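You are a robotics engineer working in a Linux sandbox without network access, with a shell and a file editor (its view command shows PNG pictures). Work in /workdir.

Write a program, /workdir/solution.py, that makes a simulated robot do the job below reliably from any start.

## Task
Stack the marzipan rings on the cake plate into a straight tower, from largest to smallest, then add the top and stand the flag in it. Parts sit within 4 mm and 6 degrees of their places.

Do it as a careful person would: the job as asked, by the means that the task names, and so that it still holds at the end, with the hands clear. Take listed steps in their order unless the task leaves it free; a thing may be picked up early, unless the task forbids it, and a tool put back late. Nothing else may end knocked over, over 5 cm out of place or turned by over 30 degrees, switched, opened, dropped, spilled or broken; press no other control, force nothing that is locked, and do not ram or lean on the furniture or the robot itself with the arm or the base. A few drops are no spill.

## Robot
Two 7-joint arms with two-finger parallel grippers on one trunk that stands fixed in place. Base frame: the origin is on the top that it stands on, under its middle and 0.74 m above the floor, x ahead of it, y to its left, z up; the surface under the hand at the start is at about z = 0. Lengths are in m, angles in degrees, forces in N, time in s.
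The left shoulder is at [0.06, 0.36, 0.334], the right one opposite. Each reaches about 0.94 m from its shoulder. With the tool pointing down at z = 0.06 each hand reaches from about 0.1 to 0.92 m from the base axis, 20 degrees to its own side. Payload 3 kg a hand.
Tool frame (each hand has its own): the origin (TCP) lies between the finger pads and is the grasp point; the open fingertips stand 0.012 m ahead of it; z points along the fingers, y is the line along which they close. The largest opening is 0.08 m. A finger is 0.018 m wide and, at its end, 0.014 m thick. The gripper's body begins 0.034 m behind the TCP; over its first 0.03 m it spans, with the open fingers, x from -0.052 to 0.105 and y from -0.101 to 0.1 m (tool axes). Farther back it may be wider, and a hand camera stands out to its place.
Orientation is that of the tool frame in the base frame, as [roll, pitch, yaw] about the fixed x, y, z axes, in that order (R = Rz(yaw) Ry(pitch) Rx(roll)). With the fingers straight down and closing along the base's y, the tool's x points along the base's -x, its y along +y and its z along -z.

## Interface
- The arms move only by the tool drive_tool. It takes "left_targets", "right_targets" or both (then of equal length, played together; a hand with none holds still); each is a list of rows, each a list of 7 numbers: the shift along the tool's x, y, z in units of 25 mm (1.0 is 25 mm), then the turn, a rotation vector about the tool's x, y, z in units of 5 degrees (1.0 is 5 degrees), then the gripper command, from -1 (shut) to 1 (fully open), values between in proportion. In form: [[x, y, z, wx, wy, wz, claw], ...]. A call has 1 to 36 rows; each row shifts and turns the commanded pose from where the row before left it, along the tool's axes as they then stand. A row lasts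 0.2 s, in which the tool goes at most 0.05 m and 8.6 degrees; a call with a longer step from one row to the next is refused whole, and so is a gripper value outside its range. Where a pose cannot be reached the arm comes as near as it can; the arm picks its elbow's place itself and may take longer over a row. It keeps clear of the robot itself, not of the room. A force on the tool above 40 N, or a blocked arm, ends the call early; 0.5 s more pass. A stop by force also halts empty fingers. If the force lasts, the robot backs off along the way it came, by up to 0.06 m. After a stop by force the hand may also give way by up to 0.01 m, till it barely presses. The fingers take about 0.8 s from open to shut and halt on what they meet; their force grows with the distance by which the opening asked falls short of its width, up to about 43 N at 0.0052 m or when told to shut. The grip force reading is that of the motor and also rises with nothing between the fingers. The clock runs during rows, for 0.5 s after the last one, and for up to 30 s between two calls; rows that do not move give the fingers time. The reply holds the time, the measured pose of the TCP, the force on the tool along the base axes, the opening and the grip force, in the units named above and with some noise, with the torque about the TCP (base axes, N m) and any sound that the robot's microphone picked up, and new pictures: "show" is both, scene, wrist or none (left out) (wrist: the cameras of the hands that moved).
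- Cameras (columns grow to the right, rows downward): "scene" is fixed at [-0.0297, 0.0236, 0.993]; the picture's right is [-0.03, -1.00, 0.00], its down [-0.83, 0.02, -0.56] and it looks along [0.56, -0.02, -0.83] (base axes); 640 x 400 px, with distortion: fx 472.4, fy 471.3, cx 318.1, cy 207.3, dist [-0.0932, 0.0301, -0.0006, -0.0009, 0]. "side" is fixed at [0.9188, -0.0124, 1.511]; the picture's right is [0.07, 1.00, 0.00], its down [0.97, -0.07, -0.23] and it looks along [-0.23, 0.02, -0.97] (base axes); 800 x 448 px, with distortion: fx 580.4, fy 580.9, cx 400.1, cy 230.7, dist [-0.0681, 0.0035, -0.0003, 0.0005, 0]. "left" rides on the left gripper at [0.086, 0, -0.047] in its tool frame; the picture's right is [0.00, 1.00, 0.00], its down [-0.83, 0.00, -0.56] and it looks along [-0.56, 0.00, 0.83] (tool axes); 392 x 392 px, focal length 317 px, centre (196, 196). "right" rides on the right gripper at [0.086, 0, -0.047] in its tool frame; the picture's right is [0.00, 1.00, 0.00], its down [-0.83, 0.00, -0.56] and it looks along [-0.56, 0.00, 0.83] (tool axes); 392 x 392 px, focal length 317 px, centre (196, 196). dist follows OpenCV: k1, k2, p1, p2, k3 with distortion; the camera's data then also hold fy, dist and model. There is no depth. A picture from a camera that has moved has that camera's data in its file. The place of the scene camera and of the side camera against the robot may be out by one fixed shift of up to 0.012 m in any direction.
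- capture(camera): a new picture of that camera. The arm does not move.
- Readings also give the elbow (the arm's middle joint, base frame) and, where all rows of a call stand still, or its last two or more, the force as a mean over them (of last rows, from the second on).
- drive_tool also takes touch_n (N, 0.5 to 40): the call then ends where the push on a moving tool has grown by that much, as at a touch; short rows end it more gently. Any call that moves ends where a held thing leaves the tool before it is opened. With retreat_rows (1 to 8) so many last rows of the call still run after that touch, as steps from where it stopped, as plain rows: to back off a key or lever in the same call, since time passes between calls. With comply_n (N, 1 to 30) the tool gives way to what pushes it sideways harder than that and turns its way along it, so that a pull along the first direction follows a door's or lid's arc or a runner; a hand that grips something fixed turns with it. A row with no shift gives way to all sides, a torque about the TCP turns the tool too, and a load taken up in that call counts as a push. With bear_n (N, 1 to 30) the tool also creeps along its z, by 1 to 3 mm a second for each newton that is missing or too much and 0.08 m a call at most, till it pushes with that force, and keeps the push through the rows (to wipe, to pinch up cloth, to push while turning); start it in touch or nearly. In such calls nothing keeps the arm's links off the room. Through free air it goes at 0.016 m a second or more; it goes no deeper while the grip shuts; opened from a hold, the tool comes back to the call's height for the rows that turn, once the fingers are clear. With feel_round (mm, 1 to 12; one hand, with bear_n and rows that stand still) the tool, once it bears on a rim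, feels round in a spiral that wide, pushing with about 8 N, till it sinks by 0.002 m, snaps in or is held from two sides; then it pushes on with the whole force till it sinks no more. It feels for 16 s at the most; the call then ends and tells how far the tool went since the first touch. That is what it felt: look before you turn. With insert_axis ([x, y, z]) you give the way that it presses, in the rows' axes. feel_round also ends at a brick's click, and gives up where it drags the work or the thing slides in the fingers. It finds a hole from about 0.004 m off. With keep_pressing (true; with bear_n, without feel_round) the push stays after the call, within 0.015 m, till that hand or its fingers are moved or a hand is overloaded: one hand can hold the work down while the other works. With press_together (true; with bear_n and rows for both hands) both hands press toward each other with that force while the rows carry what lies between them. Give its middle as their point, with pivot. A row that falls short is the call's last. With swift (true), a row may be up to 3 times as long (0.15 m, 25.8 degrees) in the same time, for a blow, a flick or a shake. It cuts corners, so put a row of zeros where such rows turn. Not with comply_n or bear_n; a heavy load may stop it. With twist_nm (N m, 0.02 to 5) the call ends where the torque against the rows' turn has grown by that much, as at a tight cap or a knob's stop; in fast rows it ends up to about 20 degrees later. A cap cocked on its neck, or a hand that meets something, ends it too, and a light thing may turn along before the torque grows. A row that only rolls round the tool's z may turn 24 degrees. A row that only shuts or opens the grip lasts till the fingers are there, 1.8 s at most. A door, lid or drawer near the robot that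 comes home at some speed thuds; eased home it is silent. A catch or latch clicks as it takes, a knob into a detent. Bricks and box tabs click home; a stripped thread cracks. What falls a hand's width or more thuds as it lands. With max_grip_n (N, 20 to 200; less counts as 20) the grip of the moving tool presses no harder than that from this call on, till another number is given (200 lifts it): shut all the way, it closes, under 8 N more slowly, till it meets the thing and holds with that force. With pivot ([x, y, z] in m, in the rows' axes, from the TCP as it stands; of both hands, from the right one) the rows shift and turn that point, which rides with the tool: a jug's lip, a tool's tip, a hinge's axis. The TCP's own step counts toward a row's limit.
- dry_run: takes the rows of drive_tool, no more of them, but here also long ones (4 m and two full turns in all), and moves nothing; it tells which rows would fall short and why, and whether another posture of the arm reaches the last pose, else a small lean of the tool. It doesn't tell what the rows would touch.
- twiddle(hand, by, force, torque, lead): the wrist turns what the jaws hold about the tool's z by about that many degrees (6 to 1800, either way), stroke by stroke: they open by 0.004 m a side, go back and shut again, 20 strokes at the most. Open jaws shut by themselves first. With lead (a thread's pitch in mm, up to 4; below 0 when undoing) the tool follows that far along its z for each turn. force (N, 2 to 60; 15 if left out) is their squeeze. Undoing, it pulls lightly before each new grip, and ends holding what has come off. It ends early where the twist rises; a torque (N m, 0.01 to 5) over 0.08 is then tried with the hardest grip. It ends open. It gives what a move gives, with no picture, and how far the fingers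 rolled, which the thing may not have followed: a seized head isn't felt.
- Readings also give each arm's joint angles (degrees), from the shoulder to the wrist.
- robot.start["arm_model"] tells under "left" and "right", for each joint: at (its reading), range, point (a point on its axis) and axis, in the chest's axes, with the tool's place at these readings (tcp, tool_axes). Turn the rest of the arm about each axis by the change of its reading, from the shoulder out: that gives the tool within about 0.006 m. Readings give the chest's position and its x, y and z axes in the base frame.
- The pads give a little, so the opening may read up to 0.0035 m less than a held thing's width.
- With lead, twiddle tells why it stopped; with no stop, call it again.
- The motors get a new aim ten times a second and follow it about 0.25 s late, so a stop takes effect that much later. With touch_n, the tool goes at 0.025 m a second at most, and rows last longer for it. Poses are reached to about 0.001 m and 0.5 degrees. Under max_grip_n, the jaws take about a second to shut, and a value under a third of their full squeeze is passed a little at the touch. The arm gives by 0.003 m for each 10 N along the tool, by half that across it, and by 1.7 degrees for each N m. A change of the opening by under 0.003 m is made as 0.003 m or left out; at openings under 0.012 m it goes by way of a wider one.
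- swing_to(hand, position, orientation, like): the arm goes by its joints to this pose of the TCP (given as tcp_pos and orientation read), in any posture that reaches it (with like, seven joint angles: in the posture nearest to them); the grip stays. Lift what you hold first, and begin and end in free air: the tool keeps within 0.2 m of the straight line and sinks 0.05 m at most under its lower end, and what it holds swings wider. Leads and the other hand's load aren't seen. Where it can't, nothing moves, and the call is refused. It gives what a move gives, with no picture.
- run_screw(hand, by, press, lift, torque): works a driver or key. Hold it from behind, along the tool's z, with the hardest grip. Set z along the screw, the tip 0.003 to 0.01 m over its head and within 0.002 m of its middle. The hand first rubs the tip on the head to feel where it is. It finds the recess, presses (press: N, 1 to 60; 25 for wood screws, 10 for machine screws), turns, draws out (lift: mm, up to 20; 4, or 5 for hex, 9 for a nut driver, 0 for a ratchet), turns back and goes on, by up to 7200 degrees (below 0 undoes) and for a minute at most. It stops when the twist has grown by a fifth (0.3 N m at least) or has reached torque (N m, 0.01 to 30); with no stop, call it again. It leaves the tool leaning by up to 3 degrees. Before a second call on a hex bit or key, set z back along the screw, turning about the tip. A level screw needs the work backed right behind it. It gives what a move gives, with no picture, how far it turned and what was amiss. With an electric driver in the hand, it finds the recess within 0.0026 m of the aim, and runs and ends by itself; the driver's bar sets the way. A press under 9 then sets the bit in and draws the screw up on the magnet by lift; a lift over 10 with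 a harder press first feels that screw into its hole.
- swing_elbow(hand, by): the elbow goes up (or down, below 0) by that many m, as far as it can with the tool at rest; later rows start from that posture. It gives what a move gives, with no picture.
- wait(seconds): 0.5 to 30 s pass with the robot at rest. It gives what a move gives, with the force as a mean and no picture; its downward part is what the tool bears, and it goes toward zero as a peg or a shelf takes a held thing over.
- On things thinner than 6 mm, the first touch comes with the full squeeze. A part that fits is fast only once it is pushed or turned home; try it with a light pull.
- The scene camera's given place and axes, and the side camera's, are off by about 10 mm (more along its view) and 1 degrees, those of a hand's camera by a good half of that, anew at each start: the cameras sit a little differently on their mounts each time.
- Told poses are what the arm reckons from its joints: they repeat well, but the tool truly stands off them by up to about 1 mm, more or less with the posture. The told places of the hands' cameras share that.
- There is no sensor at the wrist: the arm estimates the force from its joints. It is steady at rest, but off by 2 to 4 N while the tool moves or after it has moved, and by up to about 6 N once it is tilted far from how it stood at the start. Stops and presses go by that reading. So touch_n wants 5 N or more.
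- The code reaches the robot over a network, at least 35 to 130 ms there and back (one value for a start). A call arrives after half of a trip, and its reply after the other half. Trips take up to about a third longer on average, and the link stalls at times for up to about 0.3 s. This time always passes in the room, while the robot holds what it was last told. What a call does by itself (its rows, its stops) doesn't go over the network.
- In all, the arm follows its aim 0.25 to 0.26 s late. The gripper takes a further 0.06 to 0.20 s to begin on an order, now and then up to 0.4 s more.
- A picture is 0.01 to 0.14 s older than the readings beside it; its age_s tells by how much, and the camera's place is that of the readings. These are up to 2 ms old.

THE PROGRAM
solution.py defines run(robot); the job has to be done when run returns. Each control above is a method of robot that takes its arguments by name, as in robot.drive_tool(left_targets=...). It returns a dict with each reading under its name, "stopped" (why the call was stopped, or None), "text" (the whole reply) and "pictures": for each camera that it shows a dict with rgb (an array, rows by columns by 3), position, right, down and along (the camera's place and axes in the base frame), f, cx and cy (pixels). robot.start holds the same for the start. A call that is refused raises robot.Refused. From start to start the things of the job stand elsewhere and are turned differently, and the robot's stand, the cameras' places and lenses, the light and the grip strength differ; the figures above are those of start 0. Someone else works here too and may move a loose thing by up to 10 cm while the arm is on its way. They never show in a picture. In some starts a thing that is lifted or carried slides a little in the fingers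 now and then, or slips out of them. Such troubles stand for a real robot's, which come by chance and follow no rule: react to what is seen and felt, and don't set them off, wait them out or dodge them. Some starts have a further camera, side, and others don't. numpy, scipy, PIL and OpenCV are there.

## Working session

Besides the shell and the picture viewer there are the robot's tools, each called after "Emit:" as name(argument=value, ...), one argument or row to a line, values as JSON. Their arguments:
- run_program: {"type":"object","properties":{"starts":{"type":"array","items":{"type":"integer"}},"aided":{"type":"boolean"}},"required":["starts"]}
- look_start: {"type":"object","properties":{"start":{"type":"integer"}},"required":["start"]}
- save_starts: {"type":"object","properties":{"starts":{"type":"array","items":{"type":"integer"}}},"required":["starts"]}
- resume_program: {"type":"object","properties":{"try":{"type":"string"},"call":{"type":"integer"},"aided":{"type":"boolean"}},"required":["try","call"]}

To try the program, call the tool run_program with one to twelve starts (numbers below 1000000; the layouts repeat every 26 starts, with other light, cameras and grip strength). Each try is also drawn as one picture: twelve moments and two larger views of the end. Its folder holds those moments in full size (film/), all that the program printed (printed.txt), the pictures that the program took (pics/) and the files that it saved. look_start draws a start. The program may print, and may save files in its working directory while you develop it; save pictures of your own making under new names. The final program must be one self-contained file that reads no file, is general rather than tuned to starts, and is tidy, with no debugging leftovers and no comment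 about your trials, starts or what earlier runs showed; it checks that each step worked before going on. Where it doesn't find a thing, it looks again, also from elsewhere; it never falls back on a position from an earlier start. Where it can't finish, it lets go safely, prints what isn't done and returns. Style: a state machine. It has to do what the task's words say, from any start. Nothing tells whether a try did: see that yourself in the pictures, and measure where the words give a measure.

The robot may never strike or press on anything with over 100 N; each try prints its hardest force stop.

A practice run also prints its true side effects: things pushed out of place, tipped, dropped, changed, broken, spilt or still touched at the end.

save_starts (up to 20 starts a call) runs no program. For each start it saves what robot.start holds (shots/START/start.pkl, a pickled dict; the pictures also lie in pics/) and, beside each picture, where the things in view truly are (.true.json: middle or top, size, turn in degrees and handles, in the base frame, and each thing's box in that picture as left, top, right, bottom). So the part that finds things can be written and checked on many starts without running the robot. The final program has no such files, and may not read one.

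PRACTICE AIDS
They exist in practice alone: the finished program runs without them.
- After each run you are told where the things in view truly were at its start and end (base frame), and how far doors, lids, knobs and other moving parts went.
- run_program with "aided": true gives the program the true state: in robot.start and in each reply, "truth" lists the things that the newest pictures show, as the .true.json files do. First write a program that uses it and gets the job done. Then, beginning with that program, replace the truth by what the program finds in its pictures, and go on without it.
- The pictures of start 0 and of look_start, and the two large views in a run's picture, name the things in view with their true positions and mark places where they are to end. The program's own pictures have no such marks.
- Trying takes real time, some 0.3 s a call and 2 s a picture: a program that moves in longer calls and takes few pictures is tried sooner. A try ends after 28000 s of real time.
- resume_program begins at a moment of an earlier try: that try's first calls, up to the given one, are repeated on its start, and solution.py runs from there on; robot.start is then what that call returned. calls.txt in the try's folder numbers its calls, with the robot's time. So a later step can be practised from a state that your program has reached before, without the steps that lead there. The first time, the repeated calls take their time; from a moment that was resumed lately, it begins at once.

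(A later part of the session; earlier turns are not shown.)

```bash
cd /workdir/dev; cat p5_job.py
```

```text
# ----------------------------------------------------------------------- job

ORDER = RINGS + [TOP, FLAG]
FLAG_DEPTH = 24.5 * MM
HOVER = 0.055
WELL_PLACED = 2.2 * MM
MAX_TRIES = 7
MAX_SETBACKS = 25
# Yaw, pitch, distance and aim beside the plate of the views that calibrate a camera.
CALIBRATION_VIEWS = ((-20, 0, 0.32, 0.12), (45, -12, 0.23, 0.0), (90, 15, 0.38, 0.15),
                     (135, 0, 0.3, 0.08))


class Job:
    """The state machine.  Each state does one step and returns the next state."""

    def __init__(self, robot):
        self.robot = robot
        self.hands = [Hand(robot, "left"), Hand(robot, "right")]
        self.hand = self.hands[0]
        self.uncalibrated = list(self.hands)
        self.plate = self.holder = self.board = self.overview = None
        self.plate_found = False
        self.loose = {}
        self.tower = []
        self.grip = self.gripped = self.load = self.imprint = self.last_seen = None
        self.tries = Counter()
        self.setbacks = 0
        self.faults = []

    def run(self):
        state = self.choose
        while state:
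            try:
                state = state()
            except (Setback, self.robot.Refused) as trouble:
                self.setbacks += 1
                print(f"{self.shape.name}: {trouble}")
                state = self.recover if self.setbacks < MAX_SETBACKS else self.finish

    # ---- states

    def choose(self):
        if self.uncalibrated or not self.plate_found:
            return self.find_plate
        if len(self.tower) == len(ORDER):
            return self.finish
        self.tries[self.shape] += 1
        if self.tries[self.shape] > MAX_TRIES:
            return self.finish
        return self.inspect if self.shape in self.loose else self.search

    def find_plate(self):
        for picture in self.lookouts(self.uncalibrated[:1] or self.hands):
            if not self.plate_found:
                self.spot_plate(picture)
            if not self.board:
                self.spot_board(picture)
            if self.plate_found and self.board:
                self.overview = picture
                return self.calibrate if self.uncalibrated else self.choose
        self.faults.append("the plate or the board was not found")
        return self.finish

    def calibrate(self):
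        """Learn how the camera sits on the hand from views of the plate and the parts."""
        hand, plate, camera = self.hand, self.plate, self.hand.camera
        pictures = [self.overview]
        for yaw, pitch, distance, aside in CALIBRATION_VIEWS:
            target = plate.middle + [0.03, hand.side * aside, 0]
            yaw -= 15 * (self.setbacks % 4)
            pictures.append(self.look(hand, target, distance, -hand.side * yaw, pitch))
        fit([(picture, plate) for picture in pictures], {plate: LEVEL}, (), WIDEST, camera)
        if not (compare(pictures, plate, ()).good()
                and all(compare([picture], plate, ()).share > 0.4 for picture in pictures)):
            self.plate_found, camera.mount = False, camera.told
            raise Setback("the views of the plate disagree")
        camera.doubt = MM
        self.holder = match(pictures, self.holder, LEVEL, (), WIDEST).body
        self.discover(pictures)
        beliefs = {body: LEVEL if body.tilt < 2 else LOOSE
                   for body in self.bodies() if body.shape is not FLAG}
        fit(list(product(pictures, beliefs)), beliefs, self.screens(), NARROW, camera)
        self.board = Pose(self.holder.pos, self.board.axes)
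        if FLAG in self.loose:
            self.loose[FLAG] = Body(FLAG, self.holder.pos)
            fly_cloth(pictures, self.loose[FLAG])
        self.uncalibrated.remove(hand)
        return self.choose

    def search(self):
        """Look for the part from place after place; then once more, taking nothing as known."""
        for _ in range(2):
            for picture in self.lookouts(self.hands):
                self.refresh(picture)
                if self.shape in self.loose:
                    return self.inspect
            self.loose = {shape: body for shape, body in self.loose.items() if shape is FLAG}
        self.faults.append(f"the {self.shape.name} was not found")
        return self.finish

    def inspect(self):
        """Measure the part from near by and again from just above the grip."""
        shape = self.shape
        part = self.loose[shape]
        self.last_seen = part.pos
        grip = plan_grip(part, self.hands, self.room(shape))
        hand = grip.hand
        first = self.look(hand, part.middle, 0.17 + max(2 * shape.radius, shape.height) / 2,
                          hand.yaw(grip.pose))
        self.refresh(first)
        if shape not in self.loose:
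            raise Setback("it is no longer where it was")
        part = self.loose[shape]
        grip = plan_grip(part, [hand], self.room(shape))
        hand.opening = grip.opening
        second = self.travel(grip.pose.backed(APPROACH), look=True)
        found = self.settle([first, second], part)
        if not (found.good() and compare([second], found.body, self.screens(shape)).good(seen=0)):
            raise Setback("the two views of it disagree")
        self.loose[shape] = found.body
        start, end = part.frame, found.body.frame
        if np.linalg.norm(end.pos - start.pos) > 5 * MM or angle_between(part.axis, found.body.axis) > 7:
            return self.choose
        self.grip = Pose(end.world(start.local(grip.pose.pos)),
                         end.axes @ start.axes.T @ grip.pose.axes)
        return self.grasp

    def grasp(self):
        hand, shape = self.hand, self.shape
        part = self.loose[shape]
        picture = hand.move([self.grip], touch=8, look=True)
        if np.linalg.norm(hand.pose.pos - self.grip.pos) > 3 * MM:
            raise Setback("the fingers met something on the way down")
        there = compare([picture], part, self.screens(shape))
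        print("DEV share at grip", there.share, there.seen)
        if there.share < 0.3:
            raise Setback("it is not between the fingers")
        hold = hold_for(shape)
        hand.pinch(hold)
        self.load = self.gripped = self.loose.pop(shape).carried(self.grip, TOOL)
        if hold.radius:
            self.load.side = -unit(self.load.pos * [0, 1, 0])
        self.imprint = Imprint(hand.picture(), self.load) if shape in RINGS else None
        hand.move([hand.pose.shifted(0.035 * part.axis)], pace=0.02)
        return self.carry

    def carry(self):
        """Bring the part over the tower and see how it and the tower stand."""
        yaw = plan_placing(self.hand, self.load, self.seat(), self.room(self.shape, tower=False))
        above = self.seat() + UP * (FLAG_DEPTH + 0.03 if self.shape is FLAG else HOVER)
        picture = self.travel(placing_pose(self.load, above, yaw), look=True)
        if not self.see_load(picture):
            raise Setback("it has shifted too far in the fingers")
        self.see_tower(picture)
        return self.set_down

    def set_down(self):
        self.put(self.seat())
        return self.verify

    def verify(self):
        """Measure the part on the tower; it is taken again if it does not sit well."""
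        shape, hand = self.shape, self.hand
        part, pictures = self.loose[shape], []
        yaw = hand.yaw(hand.pose)
        for turned in (0, -np.copysign(80, hand.twist(hand.pose))):
            pictures.append(self.look(hand, part.middle, 0.2 + shape.height / 2, yaw + turned))
            self.see_plate(pictures[-1])
            found = self.settle(pictures, part)
            off = apart(found.body.pos, self.seat())
            sits = (found.good(seen=0.25) and abs(found.body.pos[2] - self.seat()[2]) < 4 * MM
                    and found.body.tilt < (6 if shape is FLAG else 4))
            if sits and off < WELL_PLACED and shape is not FLAG:
                break
        del self.loose[shape]
        if sits and off < WELL_PLACED + 0.3 * MM * self.tries[shape]:
            print(f"{shape.name}: in place, {off / MM:.1f} mm and {found.body.tilt:.1f} degrees off")
            self.tower.append(found.body)
            self.last_seen = None
        elif found.good(seen=0.25):
            print(f"{shape.name}: {off / MM:.1f} mm and {found.body.tilt:.1f} degrees off")
            self.loose[shape] = found.body
        return self.choose

    def recover(self):
        """Get the hand empty and free again."""
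        hand = self.hand
        if self.load and hand.holding:
            self.put_aside()
            return self.choose
        if self.load:
            self.last_seen, self.load = hand.pose.world(self.load.pos), None
        if hand.squeeze > 1:
            hand.set_fingers(min(hand.gap + 0.012, OPEN))
        if hand.pose.pos[2] < 0.3:
            hand.move([hand.within_reach(hand.pose.backed(0.04))], pace=0.02)
        return self.choose

    def finish(self):
        """Let go of anything still held, take the hands away and say what is left undone."""
        for step in (self.put_aside, self.let_go, self.rest_hands):
            try:
                step()
            except (Setback, self.robot.Refused) as trouble:
                self.faults.append(str(trouble))
        left = [shape.name for shape in ORDER[len(self.tower):]]
        print("Not done: " + ", ".join(left) if left else "The tower is complete.")
        for fault in self.faults:
            print(fault)

    # ---- what is known

    @property
    def shape(self):
        """The part whose turn it is."""
        return ORDER[min(len(self.tower), len(ORDER) - 1)]

    def seat(self):
        """Where that part belongs."""
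        if self.shape is FLAG:
            return self.tower[-1].pos + UP * (TOP.height - FLAG_DEPTH)
        return self.plate.pos + UP * (PLATE_FLOOR + len(self.tower) * RINGS[0].height)

    def bodies(self):
        return [body for body in (self.plate, self.holder, *self.tower, *self.loose.values()) if body]

    def screens(self, shape=None):
        """The bodies that hide or blur the outline of this shape."""
        return [body for body in self.bodies() if body.shape not in (shape, PLATE)]

    def room(self, without=None, tower=True):
        return Room([body for body in self.bodies() if body.shape is not without
                     and (tower or body not in (self.plate, *self.tower))], self.board)

    # ---- seeing

    def spot_plate(self, picture):
        for place in likely_places(picture, PLATE, BOARD_HEIGHT, 3):
            found = match([picture], Body(PLATE, place), Belief((0.03,) * 3, LEVEL.tilt),
                          self.screens())
            if found.good(seen=0.3) and abs(found.body.pos[2] - BOARD_HEIGHT) < 0.03:
                self.move_plate(np.append(found.body.pos[:2], BOARD_HEIGHT))
                self.plate_found = True
                return

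    def move_plate(self, place):
        for body in self.tower:
            body.pos = body.pos + (place - self.plate.pos)
        self.plate = Body(PLATE, place)

    def spot_board(self, picture):
        """Find the flag holder: a round thing under the cloth, about which the board's edges fit."""
        best = 1.6
        for place in likely_places(picture, HOLDER, BOARD_HEIGHT, 30):
            found = match([picture], Body(HOLDER, place), LEVEL, (), NARROW)
            if found.share < 0.45:
                continue
            board = max((Pose(found.body.pos, turn("z", yaw)) for yaw in range(-12, 13)),
                        key=lambda board: board_contrast(picture, board))
            flag = Body(FLAG, board.pos)
            score = found.share + fly_cloth([picture], flag) + board_contrast(picture, board) / 60
            if score > best:
                best, self.board, self.holder = score, board, Body(HOLDER, board.pos)
                self.loose[FLAG] = flag

    def settle(self, pictures, guess):
        """Fit a part near a guess; it counts as lying level if that fits about as well."""
        others = self.screens(guess.shape)
        free = match_loose(pictures, guess, others)
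        if guess.shape is FLAG:
            return free
        place, radius = free.body.pos, guess.shape.radius
        overhang = box_distance(self.board.local(place)[:2], *BOARD)
        height = BOARD_HEIGHT if overhang < radius / 2 else 0
        if apart(place, self.seat()) < 0.025:
            height = self.seat()[2]
        sight = place - pictures[-1].pose.pos
        level = match(pictures, guess.upright(place + sight * (height - place[2]) / sight[2]),
                      LEVEL, others, NARROW)
        on_edge = -8 * MM < overhang < radius + 8 * MM
        return level if level.share > min(free.share - 0.07, 1 if on_edge else 0.7) else free

    def discover(self, pictures):
        """Find in the first picture the parts whose places are unknown; the others check them."""
        accounted = [body.shape for body in (*self.bodies(), self.load) if body]
        finds = []
        for shape in (shape for shape in ORDER[:-1] if shape not in accounted):
            for place in likely_places(pictures[0], shape, BOARD_HEIGHT, 3):
                found = match_loose(pictures[:1], Body(shape, place), self.screens())
                if found.share > 0.5 and -0.012 < found.body.lowest < 0.035:
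                    found = self.settle(pictures, found.body)
                    if found.good(seen=0.45) and -0.006 < found.body.lowest < 0.032:
                        finds.append(found)
        for found in sorted(finds, key=lambda f: abs(f.body.lowest - 0.006) / 0.1 - f.share):
            body = found.body
            if body.shape not in self.loose and all(
                    apart(body.pos, other.pos) > 0.015 for other in self.screens()):
                self.loose[body.shape] = body

    def refresh(self, picture):
        """Bring all that the picture shows up to date."""
        self.see_plate(picture)
        for shape, body in list(self.loose.items()):
            due = shape is self.shape
            if due or shape is not FLAG and compare([picture], body, self.screens(shape)).seen > 0.5:
                found = self.settle([picture], body)
                if found.good(seen=0.25) and found.body.lowest > -0.006:
                    self.loose[shape] = found.body
                else:
                    del self.loose[shape]
        self.discover([picture])

    def see_plate(self, picture):
        others = self.screens() + ([self.load.carried(TOOL, picture.tool)] if self.load else [])
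        found = match([picture], self.plate, Belief((3 * MM, 3 * MM, 0.1 * MM), LEVEL.tilt), others)
        if found.good(seen=0.2):
            self.move_plate(found.body.pos)
        elif found.seen > 0.2 and found.share < 0.4:
            self.plate_found = False
            raise Setback("the plate is no longer where it was")

    def see_tower(self, picture):
        self.see_plate(picture)
        if self.shape is FLAG:
            found = match([picture], self.tower[-1], LEVEL,
                          [*self.screens(TOP), self.load.carried(TOOL, picture.tool)], NARROW)
            if found.good(seen=0.25):
                self.tower[-1] = found.body

    def see_load(self, picture):
        """See how the part now lies in the fingers; return whether that could be made out."""
        if self.imprint:
            seen = self.imprint.follow(picture)
            print("DEV imprint", round(self.imprint.likeness, 3), np.round(self.imprint.slide[:3] / MM, 1), np.round(np.degrees(self.imprint.slide[3:]), 1))
        else:
            found = match_held(picture, self.gripped, self.screens() if self.shape is TOP else ())
            print("DEV held", round(found.share, 2), round(found.seen, 2), np.round(picture.tool.local(found.body.pos) / MM, 1), np.round(found.body.axis @ picture.tool.axes, 3))
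            seen = found.body.carried(picture.tool, TOOL) if found.good(seen=0.1) else None
        self.load = seen or self.load
        return seen is not None

    # ---- moving

    def travel(self, goal, look=False):
        hand = self.hand
        way = self.room().route(hand, goal, max(hand.gap, hand.opening), self.load)
        return hand.move(way, 0.035 if self.load else 0.045, look=look)

    def use(self, hand):
        """Give the work to this hand, with the other one out of its way."""
        for other in self.hands:
            away = np.linalg.norm(other.pose.pos - other.rest.pos) > 0.02
            if away and other is not hand or other.contorted:
                self.hand = other
                self.travel(other.rest)
                if other.contorted:
                    other.straighten()
        self.hand = hand

    def rest_hands(self):
        self.use(None)

    def look(self, hand, target, distance, yaw, pitch=0):
        self.use(hand)
        hand.opening = OPEN
        screens = [body for body in self.screens(self.shape)
                   if body.middle[2] > target[2] + 0.02 and apart(body.pos, target) > 0.02]
        return self.travel(plan_view(hand, target, distance, yaw, pitch, self.room(), screens), True)

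    def lookouts(self, hands):
        """Yield pictures of where the part was last seen, then of all that is within reach."""
        spots = [] if self.last_seen is None else [(*self.last_seen[:2], 0.36, 10)]
        spots += [(0.58, 0.22 * hand.side, 0.53, 34) for hand in hands]
        spots += [(x, y * hand.side, 0.37, 34) for hand in hands
                  for x, y in ((0.72, 0.1), (0.45, 0.1), (0.4, 0.42), (0.72, 0.42))]
        for x, y, distance, pitch in spots:
            hand = max(hands, key=lambda hand: hand.side * y)
            yield self.look(hand, np.array([x, y, BOARD_HEIGHT]), distance, 0, pitch)

    def put(self, seat):
        """Lower the load from above onto the seat, by touch, and let it go."""
        hand, shape = self.hand, self.load.shape
        yaw = np.degrees(np.arctan2(*(hand.pose.axes @ placing_pose(self.load, seat, 0).axes.T)[1::-1, 0]))
        near = seat + UP * (FLAG_DEPTH * (shape is FLAG) + 0.011)
        for _ in range(3):
            self.see_load(hand.move([placing_pose(self.load, near, yaw)], pace=0.02, look=True))
            held = self.load.carried(TOOL, hand.pose)
            if apart(held.pos, seat) < 1.2 * MM and held.tilt < 2:
                break
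        end = seat + UP * (RIM_LIFT if shape is RINGS[0] else -2 * MM)
        hand.move([placing_pose(self.load, end, yaw)], touch=5)
        if hand.pose.world(self.load.pos)[2] > seat[2] + 9 * MM:
            raise Setback("it met something on the way down")
        if shape is FLAG:
            print("DEV tip above seat", np.round((hand.pose.world(self.load.pos) - seat) / MM, 1))
            hand.move([placing_pose(self.load, seat - 0.5 * MM * UP, yaw)])
        self.let_go()
        self.loose[shape].pos = seat

    def let_go(self):
        hand = self.hand
        if self.load:
            self.loose[self.load.shape] = self.load.carried(TOOL, hand.pose)
            self.load = None
            hand.set_fingers(min(hand.gap + 0.013, OPEN))
            hand.move([hand.pose.backed(0.035)], pace=0.025)

    def put_aside(self):
        """Set the load down on the nearest free spot of the board; the flag, in its holder."""
        if not self.load:
            return
        hand, shape = self.hand, self.load.shape
        spots = [self.holder.pos]
        if shape is not FLAG:
            ranges = [np.arange(low + shape.radius, high - shape.radius, 0.02)
                      for low, high in zip(*BOARD)]
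            spots = self.board.world(np.array(list(product(*ranges, [0.0]))))

        def cost(spot):
            gap = min(apart(spot, body.pos) - body.shape.radius - shape.radius
                      for body in self.bodies())
            return apart(spot, hand.rest.pos) + 20 * max(0.045 - gap, 0)

        spot = min(spots, key=cost)
        yaw = plan_placing(hand, self.load, spot, self.room(HOLDER))
        self.travel(placing_pose(self.load, spot + HOVER * UP, yaw))
        self.put(spot)


def run(robot):
    Job(robot).run()
```

```bash
cd /workdir/dev; cat common.py resume.py tail_dev.py build.sh sub.py; ls /workdir /workdir/tries 2>/dev/null; head -c 300 /workdir/solution.py; tail -30 /workdir/solution.py
```

```text
import sys,pickle,time; sys.path.insert(0,'/workdir/dev')
from sheet import sheet
import glob
src=''.join(open(f).read() for f in sorted(glob.glob('/workdir/dev/p[0-9]_*.py')))
exec(compile(src,'sol','exec'))
np.set_printoptions(precision=2,suppress=True,linewidth=200)
def tool_of(r,h): return Pose(np.array(r[h+'_tcp_pos']),Rotation.from_euler('xyz',r[h+'_orientation'],degrees=True).as_matrix())
def load(run):
    st,log=pickle.load(open(f'/workdir/runs/{run}/log.pkl','rb'))
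    cams={h:Camera(tool_of(st,h),st['pictures'][h]) for h in('left','right')}
    P=[]
    for tag,r in log:
        for h,s in r['pictures'].items():
            if h in cams and h+'_tcp_pos' in r:
                p=Picture(cams[h],s,r[h+'_tcp_pos'],r[h+'_finger_gap']); p.tag=tag; p.hand=h; p.truth=r.get('truth'); P.append(p)
    return st,cams,P
def tbody(o):
    n=o['name']; c=np.array(o['centre'])
    sh=RINGS[round((.145-o['size'][0])/.01)] if n=='marzipan ring' else TOP if 'top' in n else PLATE if 'plate' in n else FLAG if 'flag' in n else None
    if sh is None: return None
    if sh is FLAG: c=c-.02*np.array([np.cos(np.radians(o['yaw'])),np.sin(np.radians(o['yaw'])),0])
    b=Body(sh,c-UP*sh.height/2); b.ttilt=o['tilt']; return b
def tbodies(T): return {b.shape:b for b in map(tbody,T) if b}
def draw(p,bodies,others=(),sc=2):
    im=cv2.resize(p.rgb[...,::-1].astype('u1'),None,fx=sc,fy=sc,interpolation=cv2.INTER_CUBIC)
    for b in bodies:
        e=find_edges(p,b,[o for o in others if o is not b],1.5*MM); ok=e.found&(abs(edge_misses(p,b,e)[0])<2.2)
        for u,k in zip(p.project(b.frame.world(e.points))[0],ok):
            cv2.circle(im,tuple(int(a) for a in (u+.5)*sc*8-4),9,(0,255,0) if k else (255,0,255),-1,cv2.LINE_AA,3)
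    return im
def mount(c): return c.told.local(c.mount.pos)*1000,np.degrees(Rotation.from_matrix(c.told.axes.T@c.mount.axes).as_rotvec())

def use_mounts(cams):
    M=pickle.load(open('/workdir/v/mounts.pkl','rb'))
    for c in cams.values():
        k=tuple(np.round(c.told.pos,7))
        if k in M: c.mount=Pose(*M[k]); c.doubt=MM

import json,os
def load_pics(run):
    """pictures of a run without a log, from its pics folder"""
    s=int(run.split('start')[1]); d=f'/workdir/runs/{run}/pics'
    def shot(f):
        j=json.load(open(f[:-3]+'json')); j['rgb']=cv2.imread(f)[...,::-1]; return j
    st=pickle.load(open(f'/workdir/shots/{s}/start.pkl','rb')) if os.path.exists(f'/workdir/shots/{s}/start.pkl') else None
    cams={h:Camera(tool_of(st,h),st['pictures'][h]) for h in('left','right')}
    P=[]
    for f in sorted(glob.glob(d+'/*.png'),key=lambda f:int(os.path.basename(f).split('_')[0])):
        n,h=os.path.basename(f)[:-4].split('_')
        if h in cams and int(n)>0:
            j=shot(f); c=cams[h]; ax=Camera.axes_of(j)@c.told.axes.T
            p=Picture(c,j,np.array(j['position'])-ax@c.told.pos,0.08); p.hand=h; p.n=int(n); P.append(p)
    return st,cams,P
def start_truth(s):
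    T={}
    for f in glob.glob(f'/workdir/shots/{s}/pics/*.true.json'):
        d=json.load(open(f)); d=d if isinstance(d,list) else d.get('things',d)
        for o in d: T[(o['name'],round(o['size'][0],3))]=o
    return list(T.values())
class R: pass
def new_job(st):
    r=R(); r.start=st; return Job(r)
def snaps(run):
    """pictures by call number, each with the camera mount and the beliefs of that moment"""
    st,log=pickle.load(open(f'/workdir/runs/{run}/log.pkl','rb'))
    out={}
    for k,(tag,r) in enumerate(log):
        for h,s in r['pictures'].items():
            if h in ('left','right') and h+'_tcp_pos' in r:
                cam=Camera(tool_of(st,h),st['pictures'][h]); nx=log[min(k+1,len(log)-1)][1]['snap']
                cam.mount=Pose(*nx['mounts'][h]); cam.doubt=MM
                p=Picture(cam,s,r[h+'_tcp_pos'],r[h+'_finger_gap']); p.tag=tag; p.hand=h; p.truth=r.get('truth')
                S={x.name:x for x in ORDER+[PLATE,HOLDER]}
                p.before={S[n]:Body(S[n],a,b) for n,a,b in r['snap']['bodies']}
                p.after={S[n]:Body(S[n],a,b) for n,a,b in nx['bodies']}
                l=r['snap']['load']; p.load=l and Body(S[l[0]],l[1],l[2])
                out[r['snap']['n']]=p
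    return out
def grid(ims,name,cols=3):
    ims=list(ims)
    while len(ims)%cols: ims.append(ims[0]*0)
    cv2.imwrite(f'/workdir/v/{name}.png',np.vstack([np.hstack(ims[i:i+cols]) for i in range(0,len(ims),cols)]))
def oval(pics,body,others):
    """level fit with an extra stretch: returns pos, mean radius error, ovality amplitude and direction"""
    b=match(pics,body,LEVEL,others,NARROW).body
    E=[find_edges(p,b,others,3.5*MM) for p in pics]
    def res(x):
        out=[]
        for p,e in zip(pics,E):
            q=e.points.copy(); a=np.arctan2(q[:,1],q[:,0]); r=np.hypot(q[:,0],q[:,1])
            q[:,:2]*=(1+(x[2]+x[3]*np.cos(2*a)+x[4]*np.sin(2*a))*MM/b.shape.radius)[:,None]
            px,_=p.project(b.pos+q+np.array([x[0],x[1],0])*MM)
            out.append(((px-e.pixels)*e.normals).sum(1)[e.found])
        return np.concatenate(out)
    r=least_squares(res,np.zeros(5),loss='cauchy',f_scale=.7); x=r.x
    return f'pos {np.round(b.pos[:2]*1000+x[:2],1)} dr {x[2]:.2f} oval {np.hypot(x[3],x[4]):.2f} short dir {(np.degrees(np.arctan2(x[4],x[3]))/2+90)%180:.0f} med {np.median(abs(r.fun)):.2f}'
"""resume.py RUN N [extra.py]: build a solution.py that goes on from call N of RUN"""
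import sys,pickle,base64,glob,zlib
import numpy as np
run,n=sys.argv[1],int(sys.argv[2])
st,log=pickle.load(open(f'/workdir/runs/{run}/log.pkl','rb'))
snap=log[n][1]['snap']
st={k:v for k,v in st.items() if k not in('text',)}
st['pictures']={h:{k:v for k,v in s.items() if k!='rgb'} for h,s in st['pictures'].items()}
yaw=[o for o in st['truth'] if 'board' in o['name']][0]['yaw']-90
blob=base64.b64encode(zlib.compress(pickle.dumps((st,snap,yaw)))).decode()
src=''.join(open(f).read() for f in sorted(glob.glob('/workdir/dev/p[0-9]_*.py')))+open('/workdir/dev/tail_dev.py').read()
src+=f'''
def _restore(rec):
    import base64, zlib
    st, snap, yaw = _pickle.loads(zlib.decompress(base64.b64decode("{blob}")))
    now, rec.start = rec.start, st
    job = Job(rec)
    S = {{x.name: x for x in ORDER + [PLATE, HOLDER]}}
    B = {{S[n]: Body(S[n], a, b) for n, a, b in snap['bodies']}}
    job.plate, job.holder = B.pop(PLATE), B.pop(HOLDER)
    job.board = Pose(job.holder.pos, turn('z', yaw))
    if FLAG in B: B[FLAG].side = job.board.axes[:, 1]
    job.tower = [B.pop(s) for s in ORDER if s in B and apart(B[s].pos, job.plate.pos) < .01]
    job.loose, job.uncalibrated, job.plate_found = B, [], True
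    for h in job.hands:
        h.note(now); h.camera.mount = Pose(*snap['mounts'][h.name]); h.camera.doubt = MM
    job.hand = max(job.hands, key=lambda h: np.linalg.norm(h.pose.pos - h.rest.pos))
    return job
_make = _restore
'''
if len(sys.argv)>3: src+=open(sys.argv[3]).read()
open('/workdir/solution.py','w').write(src); print(log[n-1][0],'->',log[n][0])


import pickle as _pickle, time as _time, traceback as _tb, sys as _sys


class _Rec:
    def __init__(self, robot):
        self.robot, self.start, self.Refused, self.log, self.job, self.n = robot, robot.start, robot.Refused, [], None, 0
        self.cpu = _time.process_time(); self.truth = {}

    def __getattr__(self, name):
        def call(**kw):
            f = _sys._getframe(1); stack = []
            while f: stack.append(f.f_code.co_name); f = f.f_back
            stack = [s for s in stack[::-1] if hasattr(Job, s) and s not in ('run',)]
            cpu = _time.process_time() - self.cpu
            rep = getattr(self.robot, name)(**kw); self.n += 1
            job = self.job; h = job.hand.name if job.hand else 'left'
            tag = '/'.join(stack) + ' ' + job.shape.name
            snap = dict(bodies=[(b.shape.name, b.pos.copy(), b.axis.copy()) for b in job.bodies()], load=job.load and (job.load.shape.name, job.load.pos.copy(), job.load.axis.copy()), mounts={x.name: tuple(x.camera.mount) for x in job.hands}, n=self.n)
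            self.log.append((tag, {**rep, 'snap': snap}))
            if h + '_tcp_pos' in rep:
                rows = kw.get(h + '_targets', [])
                extra = ''
                for o in rep.get('truth') or []:
                    nm = f"{o['size'][0] * 1000:.0f} mm ring" if o['name'] == 'marzipan ring' else o['name'].split()[-1]
                    c = np.array(o['centre'])
                    if nm == job.shape.name and job.load:
                        ax = Rotation.from_euler('xyz', rep[h + '_orientation'], degrees=True).as_matrix()
                        extra += f" held true {np.round((c - rep[h + '_tcp_pos']) @ ax * 1000, 1)} tilt {o['tilt']} est {np.round(job.load.middle * 1000, 1)}"
                    elif nm in self.truth and nm not in ('leaflet',) and np.linalg.norm(c - self.truth[nm]) > 0.0025:
                        extra += f" MOVED {nm} {self.truth[nm]}->{c} tilt {o['tilt']}"
                    self.truth[nm] = c
                print(f"   [{self.n}] t={rep['time_s']} cpu={cpu:.1f} {tag} {h[0]} {name if name != 'drive_tool' else len(rows)} p={rep[h + '_tcp_pos']} o={rep[h + '_orientation']} F={rep[h + '_contact_force']} gap={rep[h + '_finger_gap']} {rep[h + '_grasp_force']} q={[round(q) for q in rep[h + '_joint angles']]} {(rep['stopped'] or '')[:110]}{extra}")
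            self.cpu = _time.process_time()
            return rep
        return call


_make = Job


def run(robot):
    rec = _Rec(robot)
    rec.job = job = _make(rec)
    try:
        job.run()
    except Exception:
        _tb.print_exc(file=_sys.stdout)
    finally:
        for h in job.hands: print(h.name, 'mount', np.round(h.camera.told.local(h.camera.mount.pos) * 1000, 1))
        _pickle.dump((rec.start, rec.log), open('log.pkl', 'wb'))
#!/bin/bash
cd /workdir
cat dev/p[0-9]_*.py > solution.py
[ "$1" = dev ] && cat dev/tail_dev.py >> solution.py
python3 -c "import ast;ast.parse(open('/workdir/solution.py').read())" && wc -l solution.py
def sub(f,pairs):
    f='/workdir/dev/'+f
    s=open(f).read()
    for a,b in pairs:
        assert s.count(a)==1,(f,a,s.count(a))
        s=s.replace(a,b)
    open(f,'w').write(s)
/workdir:
dev
pics
runs
shots
solution.py
start0
v
"""Stack the marzipan rings on the cake plate, add the top and stand the flag in it.

Every part is round about an axis, so each is found by fitting its outline to the
pictures of the hand cameras.  The same fit calibrates those cameras, tells how a part
lies in the fingers and checks it once it is 

def run(robot):
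    rec = _Rec(robot)
    rec.job = job = _make(rec)
    try:
        job.run()
    except Exception:
        _tb.print_exc(file=_sys.stdout)
    finally:
        for h in job.hands: print(h.name, 'mount', np.round(h.camera.told.local(h.camera.mount.pos) * 1000, 1))
        _pickle.dump((rec.start, rec.log), open('log.pkl', 'wb'))

def _restore(rec):
    import base64, zlib
    st, snap, yaw = _pickle.loads(zlib.decompress(base64.b64decode("eJzNWXdcFMcXBwRELEGS2AtYiQhIUTFG5xJMFsVeseLCLdzhNY87FQXFQtM1Rjm7QaMoYvsgVmxzomJB0AB2g4CosUSwBDUWfrM7u3criHfR/PHbP47Znffm+96b9968N8RYL3d2smCfaJ0LXTdCo1SpKLFuMG2rkcqpoAgdYcE9dAMZFaoJ0oSoglTKCN1EnQsBSpffL0lP3ECA3AvbcpPnlxHgcku7NVbajhTtwFIr1VJKoSE1UqWC5RCFxrCLGVYl9NwXinZkOUKUiD5EExSqVIdQLI+BtMaAoutjmZTqqVrTxF+wxKFSRRilDgojVToC7NWM+PnZoHBO2jA1GaHikI16N2bnwpVShcaJVITJKKy8yPk88+QSemsOSeTIfRFNLMZfwNnVzLOGEA3h9Ba58tLYs8tSsmDldGxMfeto6D/nPAEu/T12z8WoWAKU3Zn8fWLPgRTdUC0Nk1SzfUmzLqu7HWtEwIKVHRgtEN+A5xVX+12k6MaYvLrxeVMTIJMXKzSKlZiiv8Qs/876DTixzDO/A6b+oP05id/bAF5K2hFP1twBq1D2IfQu/A448IPJWDECVPBfBj3zZh5C1JT9642cB68r2II9eIqAl7cM9Jg/awAB7rS+u6awax+KbhQioSI0Tsj8UoNBQYsepQ9b+bkZtQWXyLIX1NtFaHsxPTkDC8uSV1SzidE479muBh31YdPydBRF22jUWo2EAWLC2FpByikd3SRYpqXc1FK5nBI7hZBTKCeVjNSgCdsQ5BdqvGOgKLX81ww35EfJB4c9jG1zkAC6mSXErq9mUbR1hHQmR3V68ZBbvcXjBINlipXMkKLrRJLTdYRoNHYu2lojlWl0ARa0fahSyTiHKmgmXiMu3tWqQf9DBGDwRls3p7RIWMk3dEM5qZ4pVZEKJzXyDZ3ElaW+Pqk7iPprKQGvOp1cu/n2SKNcEjeWIGvJBJe/s5YIBksl6nSnk+soiQchAtg2km4BFhLP9+HX7bDz7HQ/8uPwNzbfHvEi7xoBTs217fCHR8sa8MfRy8wSf8FAAK8fJfo8+LL5jsi+Qwl4LbFnQHZqRQ14Pe8EhoFQe+oz4a/wu3yZ847q8EdVm67Y95kqGAjhyc+Ev9HuIpP6CHiuhDVuDfhD/HfDQAjPueInw98Wj2uF6Ahw7RDjhI8JkKQ5Ej771Q0eHkfKcMFACD/B4HoNMTyUsPz/EGAzdqaPw5dywsLcZ/t//O3c8Rra72M9/oRg8F9qzx46AafRoc6ueqoGPJ8ljQOh54c6fR783a9YNALmMEyTuteAT2ccTpUiGAjhQz4TvozBBNEEOMz5YHX4HUyumfCNYPBpxm9ggEcp0oDOmD57KwFTMCgBVmHX4dE389nIMFiz/ti0M3t7scr3rT3pbXyS9vqebBGPXo89D0JlpFFxJsuOeClYOT14UP6TtDc89HbeIAsxosFE1RS35KAX8CocxW7MQ9uz0MFKUi3msYs5bMidDAYMHpuJMhRq6HzlPX41Lg4+bHTjEcmTaSnaTiUN0WjV6DxmzkibCHQIUuzQznCo000UWrkq0h3VQWrKXa6VaaSkWk1G6ugGQWoKFUcR6JwN0eiSdLQNS6mj6yrEmCQJnXmxOj/LYF28brjOJcAyoE6sThJF24g1kSqKYbEK9dUlJuDZOrTld7rBgwcPqEIP+xNgodEFJ/o1sx7dyC3j10rwyvPuro5l92Dsw2EH28SWAx2apm3YkkUnmSWZzaBJYoRYCYgbc90BDjN7bO875h7gLcFyW4uV0xUfYe6otVpj17IIrKz6Zfbrb2/CgVvsf+qo/RNiaFKmZMKkVu4rm1R97K+UwKBvchxOHyoGWU07jbDZVIa5LUNRiTBnB1uU0VYhM9BbRAku76xCItGb9D73Fsq8zVnLZhYksTTiQ+raYEyXDplv4p/fOABff6vKS8hPBqTXqG5d0vz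gspw5/jB6EHxPfRu5UkzJUPmjJsVSEg1syDC2xQF73zIumqPl7fu+V9Su8uBgh8Bee28CvGcFMBp0n3So/1Uz9yqobl7zYdencHtUwQnvDczaq5M/7JQWTX0A/pkdfkSTJIHMbzPrUmDeXvHUbn6tHpb2GAe51di9kmxEe3MRF3N4pyQx/Fuk4M1gvVSUhVEq1tLWTEtjtvFgo3XeG/feAk2v5b0YcTsX2Jxa4jnd7ZqZxvNQbLI8YhP8acZ7mj50yprpD8CbtCf5g4InwxV+i2T3XpeYaTyeGnMPhdxqn2a8FN71ULEtrp6PapeBHDm884bEB6AiNTugZ+IlyGxjC/0TM43X5HXO47MnHoHVXZotL6x3899lCee2z2Wjo69z+/UQzqYzp9R7VWhmlmgx7HrLKDILXtwz9u/M6/kgMnBr99zejw3GizzOZwXGeJGWwhwhu8z2e1yOiMzGb6ZyxI5FNyQWyt0w8n4nT7sdMt5TIN4+0fvK154jMnC/o9XS9Ui1PAjTMSfa78yeWZEa7lbgJlsWEHprro4ROXIlqmgiX6ue5yoH0ZAoTCxytWHPN9TIqVGDS/Edo16M3YUQcQO2E9QH6rmv3ICqnVbUjDsJRZRJWr2I/xo6WfA13In7OpFbAUmpYnpxQ1+7i+8cr+BM8H7jamo6de9G73WNIJp29/8ztfU9AhT6yE9d9o3D03q34oYtp05DR//jnNdf79OgaaW0X5hvazx9K+PdKfmE1wS42CvQIXhQAQFynse/yWy/yazp0hWHV50unYdq3XymPpIT4MiCfTezwVdISWtyhtTQu/MiGwewQqjEiT9WVrqG/0mA8nXF2sq37arpuMU1/N6l0AsEnHV9WPO8ukEELEfNZZN4Vzyd5777pNe5QMTd7M1Q/yao25Mzd0E5y9hp+PBA08DS5hQBzqWzvTAB/vhSNDhl63HMnVv51rnKvT/ibuXXdfPMGYZ7CczdhbukgPxtheDewDZChrIOq2UiflA/rwlR6WqxTjwjh2shRdfTKJWyIOHtBm8PAohw3WhAxlLyXw23G+9JCXgpDXcqBvtSWkk6CrFwJ0sLC3ztwzVd+s5sWfiIEDlwjiWaHM22o8gU/JdBL7HziZpiLiq8HV7n/zi+wl2NIhqiB348uD48Dae1GTIt6OouNO1z+Tey7AUBCs6ycYS593RqevzoZkcCspPUOxRcjPs6V+Hpm8vZS0YCFnYePnLyNsYDx6TGZXWaa9Z0CefMxhvKzGHz0pLqlyANfYwa1gwtIAwtYytU/kpN/OhbXk3Dc/NEB2J8FASMqWJgliC6wb1zu28NxNOH+QRQzsabFQEXc7dPuLFIYgJ3CgH28xF6C2WHjetmYO7MpPrFRfmo5ynH5q3mtKMGrgqyrUSHg3dal26jvEiB04b3wRryYRUOOPcFJUwCUOYbzQKH2xyx3KTwoMK/N1rFGE7j+ZTBoWFo/qsxnDgZTEqm1TKNGG0brBRLcfiifM5eDNZ+ahOx9U8pdheBxqW2O/rEJMOqQ6t/ckmMZ8uN2rksPvhUsFzxOro+0346SZQyMaX+CPbieR6tF5wvAwteRzws6LACJPSS243ZGWcCu2uHOrn6Am8wbkWl46QX7uC7OeqrVVXlBmxPn+5OcjnX+te6yoOo3tv90opAVnzMnrCS9fB6TtKIDndWmMAeq/+JWmQXCLNdkxeut6FgoeOey5VCbG9zsD0brA1dmlEEuont62i3JEN4WFNsPTjFBHbV+nc+A+LHwkMjekdmqElwKe/njJdCbC9zsPvleM1QHy4CDS5Z/Zg0MBmW72/xMrDeThPY4jH+jndGieGz44s27cyUwp7ndnmVC7E9zcGe5HGmgSqzCDykg5eeuZcMUyS2d+MuZ5jA7rt98au3QQOA7/Knns7ngsG0iDu5r4TY3czB3l1vzECb9CKwvF0H3/K8ZHjXvVn8RK8DJrBHdR6QMKv4O7jX9m79LPsxMGrt04Nvjdj2vcyBPh9i+8IDhZgi7uD90TbJcNoYr9j6CYdNQGt2zZWu1w+FjfvBvy6M9wbvLMovvBNA+5oDvSq656RXe4rAwi35k0e2TYZbF//m618CTUAXOsxt0uXnYdCdzAt5vgjAPcPXLRZC9zQH2mujy9ELCNpJ5DLnkdsG6LLiec+JLbNMQC+dv3b7mbD2cPtBz5MdAnrBDQuc8wXBbd/DHOgfRk34q/nOIuBztc+Rl0W/QsWVxmkJ/U+agE4fWdg19wsL2LeSOC2b3Q0W6I89FkJ3Nwda3mJ0sQty8aSTSW3Xt0+GviLPqWfV2Sago99tGpRa4A3vpV+XNEsHcNfUHVsF0HXYe8Raub+uNyv2ysEiQCx7PjXPbj1c0edOG++UMyYwJcrxLjvs2wNR520vKAs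rKEmx/keAaY1vEP/j3P3xcwNV5jIlyf6PWq7UKjT4Pg/fPdS+5s3sFv3vPtkHTo7a3y+7MgpEVR4bP3/uNliLJAF14lg+/+FP9PM9i36B70q81t9SPIDOKX4TveuWwt/brCBuvysHVeMdzmWGLoI+CSMr1Bnz4Warmcc90r4FigM+3W8hurgTNzZmKR+wssfpTLfmsYmpZVtUB8DZ0pVd28erwW1l5VyNT5pJOV1aLRsed1UEKn+/XTcp5gEs2Clr27a8BN56NHf1VbRh/mlbJzdKUIKkV3vjlAsjYNmJL8gn1pHgafalO3UQ3aGbW+hpMbycWtpSoQtYpzXUWvE69/8B9ECnjA==")))
    now, rec.start = rec.start, st
    job = Job(rec)
    S = {x.name: x for x in ORDER + [PLATE, HOLDER]}
    B = {S[n]: Body(S[n], a, b) for n, a, b in snap['bodies']}
    job.plate, job.holder = B.pop(PLATE), B.pop(HOLDER)
    job.board = Pose(job.holder.pos, turn('z', yaw))
    if FLAG in B: B[FLAG].side = job.board.axes[:, 1]
    job.tower = [B.pop(s) for s in ORDER if s in B and apart(B[s].pos, job.plate.pos) < .01]
    job.loose, job.uncalibrated, job.plate_found = B, [], True
    for h in job.hands:
        h.note(now); h.camera.mount = Pose(*snap['mounts'][h.name]); h.camera.doubt = MM
    job.hand = max(job.hands, key=lambda h: np.linalg.norm(h.pose.pos - h.rest.pos))
    return job
_make = _restore
```

Emit:
resume_program(
  try="013_start6",
  call=155,
  aided=true,
)

```text
start 6: the program ran to its end; ended at 427 s after 15 calls; force stops 0; side effects: none; picture: runs/014_start6/film.png
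truly, at the start (base frame, m): blue-rimmed cake plate middle [0.479, -0.03, 0.02], turned 90.0 degrees; marzipan ring middle [0.412, -0.377, 0.02], turned 31.0 degrees; marzipan ring middle [0.432, 0.168, 0.02], turned -85.0 degrees; marzipan ring middle [0.641, -0.399, 0.02], turned 170.0 degrees; marzipan ring middle [0.368, 0.354, 0.02], turned 138.0 degrees; marzipan ring middle [0.424, -0.21, 0.02], turned 90.0 degrees; marzipan ring middle [0.606, 0.402, 0.019], turned 112.0 degrees; marzipan ring middle [0.579, -0.234, 0.02], turned 90.0 degrees; marzipan ring middle [0.668, 0.231, 0.02], turned -177.0 degrees; marzipan ring middle [0.69, -0.211, 0.02], turned -153.0 degrees; marzipan ring middle [0.634, 0.106, 0.02], turned 90.0 degrees; marzipan top middle [0.633, -0.04, 0.024], turned -30.0 degrees; cake flag middle [0.649, 0.042, 0.064], turned 90.0 degrees; cake board middle [0.524, -0.029, 0.013], turned 90.0 degrees
truly, at the end (base frame, m): blue-rimmed cake plate middle [0.479, -0.03, 0.02], turned 90.0 degrees; marzipan ring middle [0.478, -0.031, 0.031], turned 35.0 degrees; marzipan ring middle [0.479, -0.03, 0.048], turned -60.0 degrees; marzipan ring middle [0.479, -0.029, 0.065], turned 174.0 degrees; marzipan ring middle [0.479, -0.03, 0.082], turned 124.0 degrees; marzipan ring middle [0.479, -0.03, 0.099], turned 91.0 degrees; marzipan ring middle [0.478, -0.029, 0.116], turned 106.0 degrees; marzipan ring middle [0.479, -0.03, 0.133], turned 91.0 degrees; marzipan ring middle [0.479, -0.03, 0.15], turned -179.0 degrees; marzipan ring middle [0.479, -0.029, 0.167], turned -153.0 degrees; marzipan ring middle [0.48, -0.028, 0.184], turned 90.0 degrees; marzipan top middle [0.478, -0.032, 0.205], turned -41.0 degrees; cake flag middle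 [0.481, -0.008, 0.248], turned 85.0 degrees
truly, parts that move: gift tray left inner wall turns from 90 (shut) to 0 (open) degrees: -0 at the start, -0 to -0 on the way, -0 at the end; settle lid turns from 0 (shut) to 97 (open) degrees: -0 at the start, -0 to -0 on the way, -0 at the end
]
   [6] t=406.0 cpu=0.9 carry/travel flag r 25 p=[0.4804, -0.0302, 0.3527] o=[179.8, -0.2, -104.7] F=[0.7, 0.6, 2.0] gap=0.0125 16.8 q=[14, -3, 24, 119, 2, 64, -38]  held true [-19.2   3.2  49.6] tilt 1 est [-0. -0. 49.]
DEV held 1.0 0.85 [  0.2  -0.3 102.3] [-0.003  0.006 -1.   ]
   [7] t=407.5 cpu=0.1 set_down/put flag r 4 p=[0.4805, -0.03, 0.3325] o=[-180.0, 0.2, -105.2] F=[0.2, -0.6, 1.4] gap=0.0125 17.2 q=[14, -2, 24, 121, 1, 61, -38]  held true [-19.5   3.8  48.6] tilt 1 est [ 0.1 -0.  49.3]
DEV held 1.0 0.85 [ 1.000e-01 -3.000e-01  1.023e+02] [-0.002  0.006 -1.   ]
   [8] t=409.0 cpu=0.0 set_down/put flag r 4 p=[0.48, -0.0309, 0.3339] o=[179.3, 0.0, -104.7] F=[0.6, 0.1, -0.9] gap=0.0125 16.7 q=[14, -2, 24, 121, 2, 62, -38]  held true [-19.5   3.5  48.9] tilt 1 est [ 0.   0.  49.3]
DEV held 1.0 0.85 [ -0.   -0.3 102.3] [-0.     0.006 -1.   ]
   [9] t=411.8 cpu=0.0 set_down/put flag r 10 p=[0.4798, -0.0307, 0.2982] o=[-180.0, 0.2, -104.2] F=[1.0, 1.0, 0.6] gap=0.0125 16.0 q=[14, 0, 24, 124, 0, 56, -38] stopped in row 10 (right hand): the force on the tool changed by as much as was asked; the commanded pose now  held true [-19.2   3.7  49.3] tilt 1 est [-0.  -0.  49.3]
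DEV tip above seat [ 0.5 -0.   0.3]
   [10] t=413.2 cpu=0.0 set_down/put flag r 4 p=[0.48, -0.0307, 0.298] o=[179.3, 0.0, -104.7] F=[-0.1, 1.1, 0.7] gap=0.0125 16.6 q=[14, 0, 24, 124, 1, 57, -38]  held true [-19.3   3.4  49. ] tilt 1 est [-0.  -0.  49.3]
   [11] t=414.6 cpu=0.0 set_down/put/let_go flag r 3 p=[0.4799, -0.0308, 0.298] o=[179.3, 0.0, -104.7] F=[-0.2, 0.4, 0.2] gap=0.0254 0.1 q=[14, 0, 24, 124, 1, 57, -38]  MOVED flag [ 0.481 -0.011  0.249]->[ 0.481 -0.008  0.248] tilt 5
   [12] t=416.2 cpu=0.0 set_down/put/let_go flag r 5 p=[0.4798, -0.031, 0.3327] o=[179.3, 0.0, -104.7] F=[1.2, -1.0, -1.3] gap=0.0254 0.1 q=[14, -2, 24, 121, 2, 62, -38] 
   [13] t=418.2 cpu=0.1 verify/look/travel flag r 6 p=[0.4652, -0.0848, 0.4113] o=[-179.7, -0.1, -104.6] F=[1.2, 1.6, -1.8] gap=0.0799 0.0 q=[12, -14, 20, 121, 5, 72, -45] 
   [14] t=421.8 cpu=0.2 verify/look/travel flag r 14 p=[0.5308, -0.0544, 0.411] o=[179.9, -0.1, -24.7] F=[0.0, 1.3, -1.1] gap=0.0799 0.0 q=[16, 0, 17, 107, 0, 73, -122] 
flag: in place, 1.3 mm and 3.4 degrees off
   [15] t=427.4 cpu=0.2 finish/rest_hands/use/travel flag r 24 p=[0.6595, -0.4604, 0.3324] o=[179.7, -0.2, 179.9] F=[-0.3, 1.7, 0.2] gap=0.0799 0.1 q=[-5, 10, -5, 105, 1, 65, -10] 
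The tower is complete.
left mount [ 6.5  1.8 -3.3]
right mount [ 5.1 -3.6 -5.2]
```

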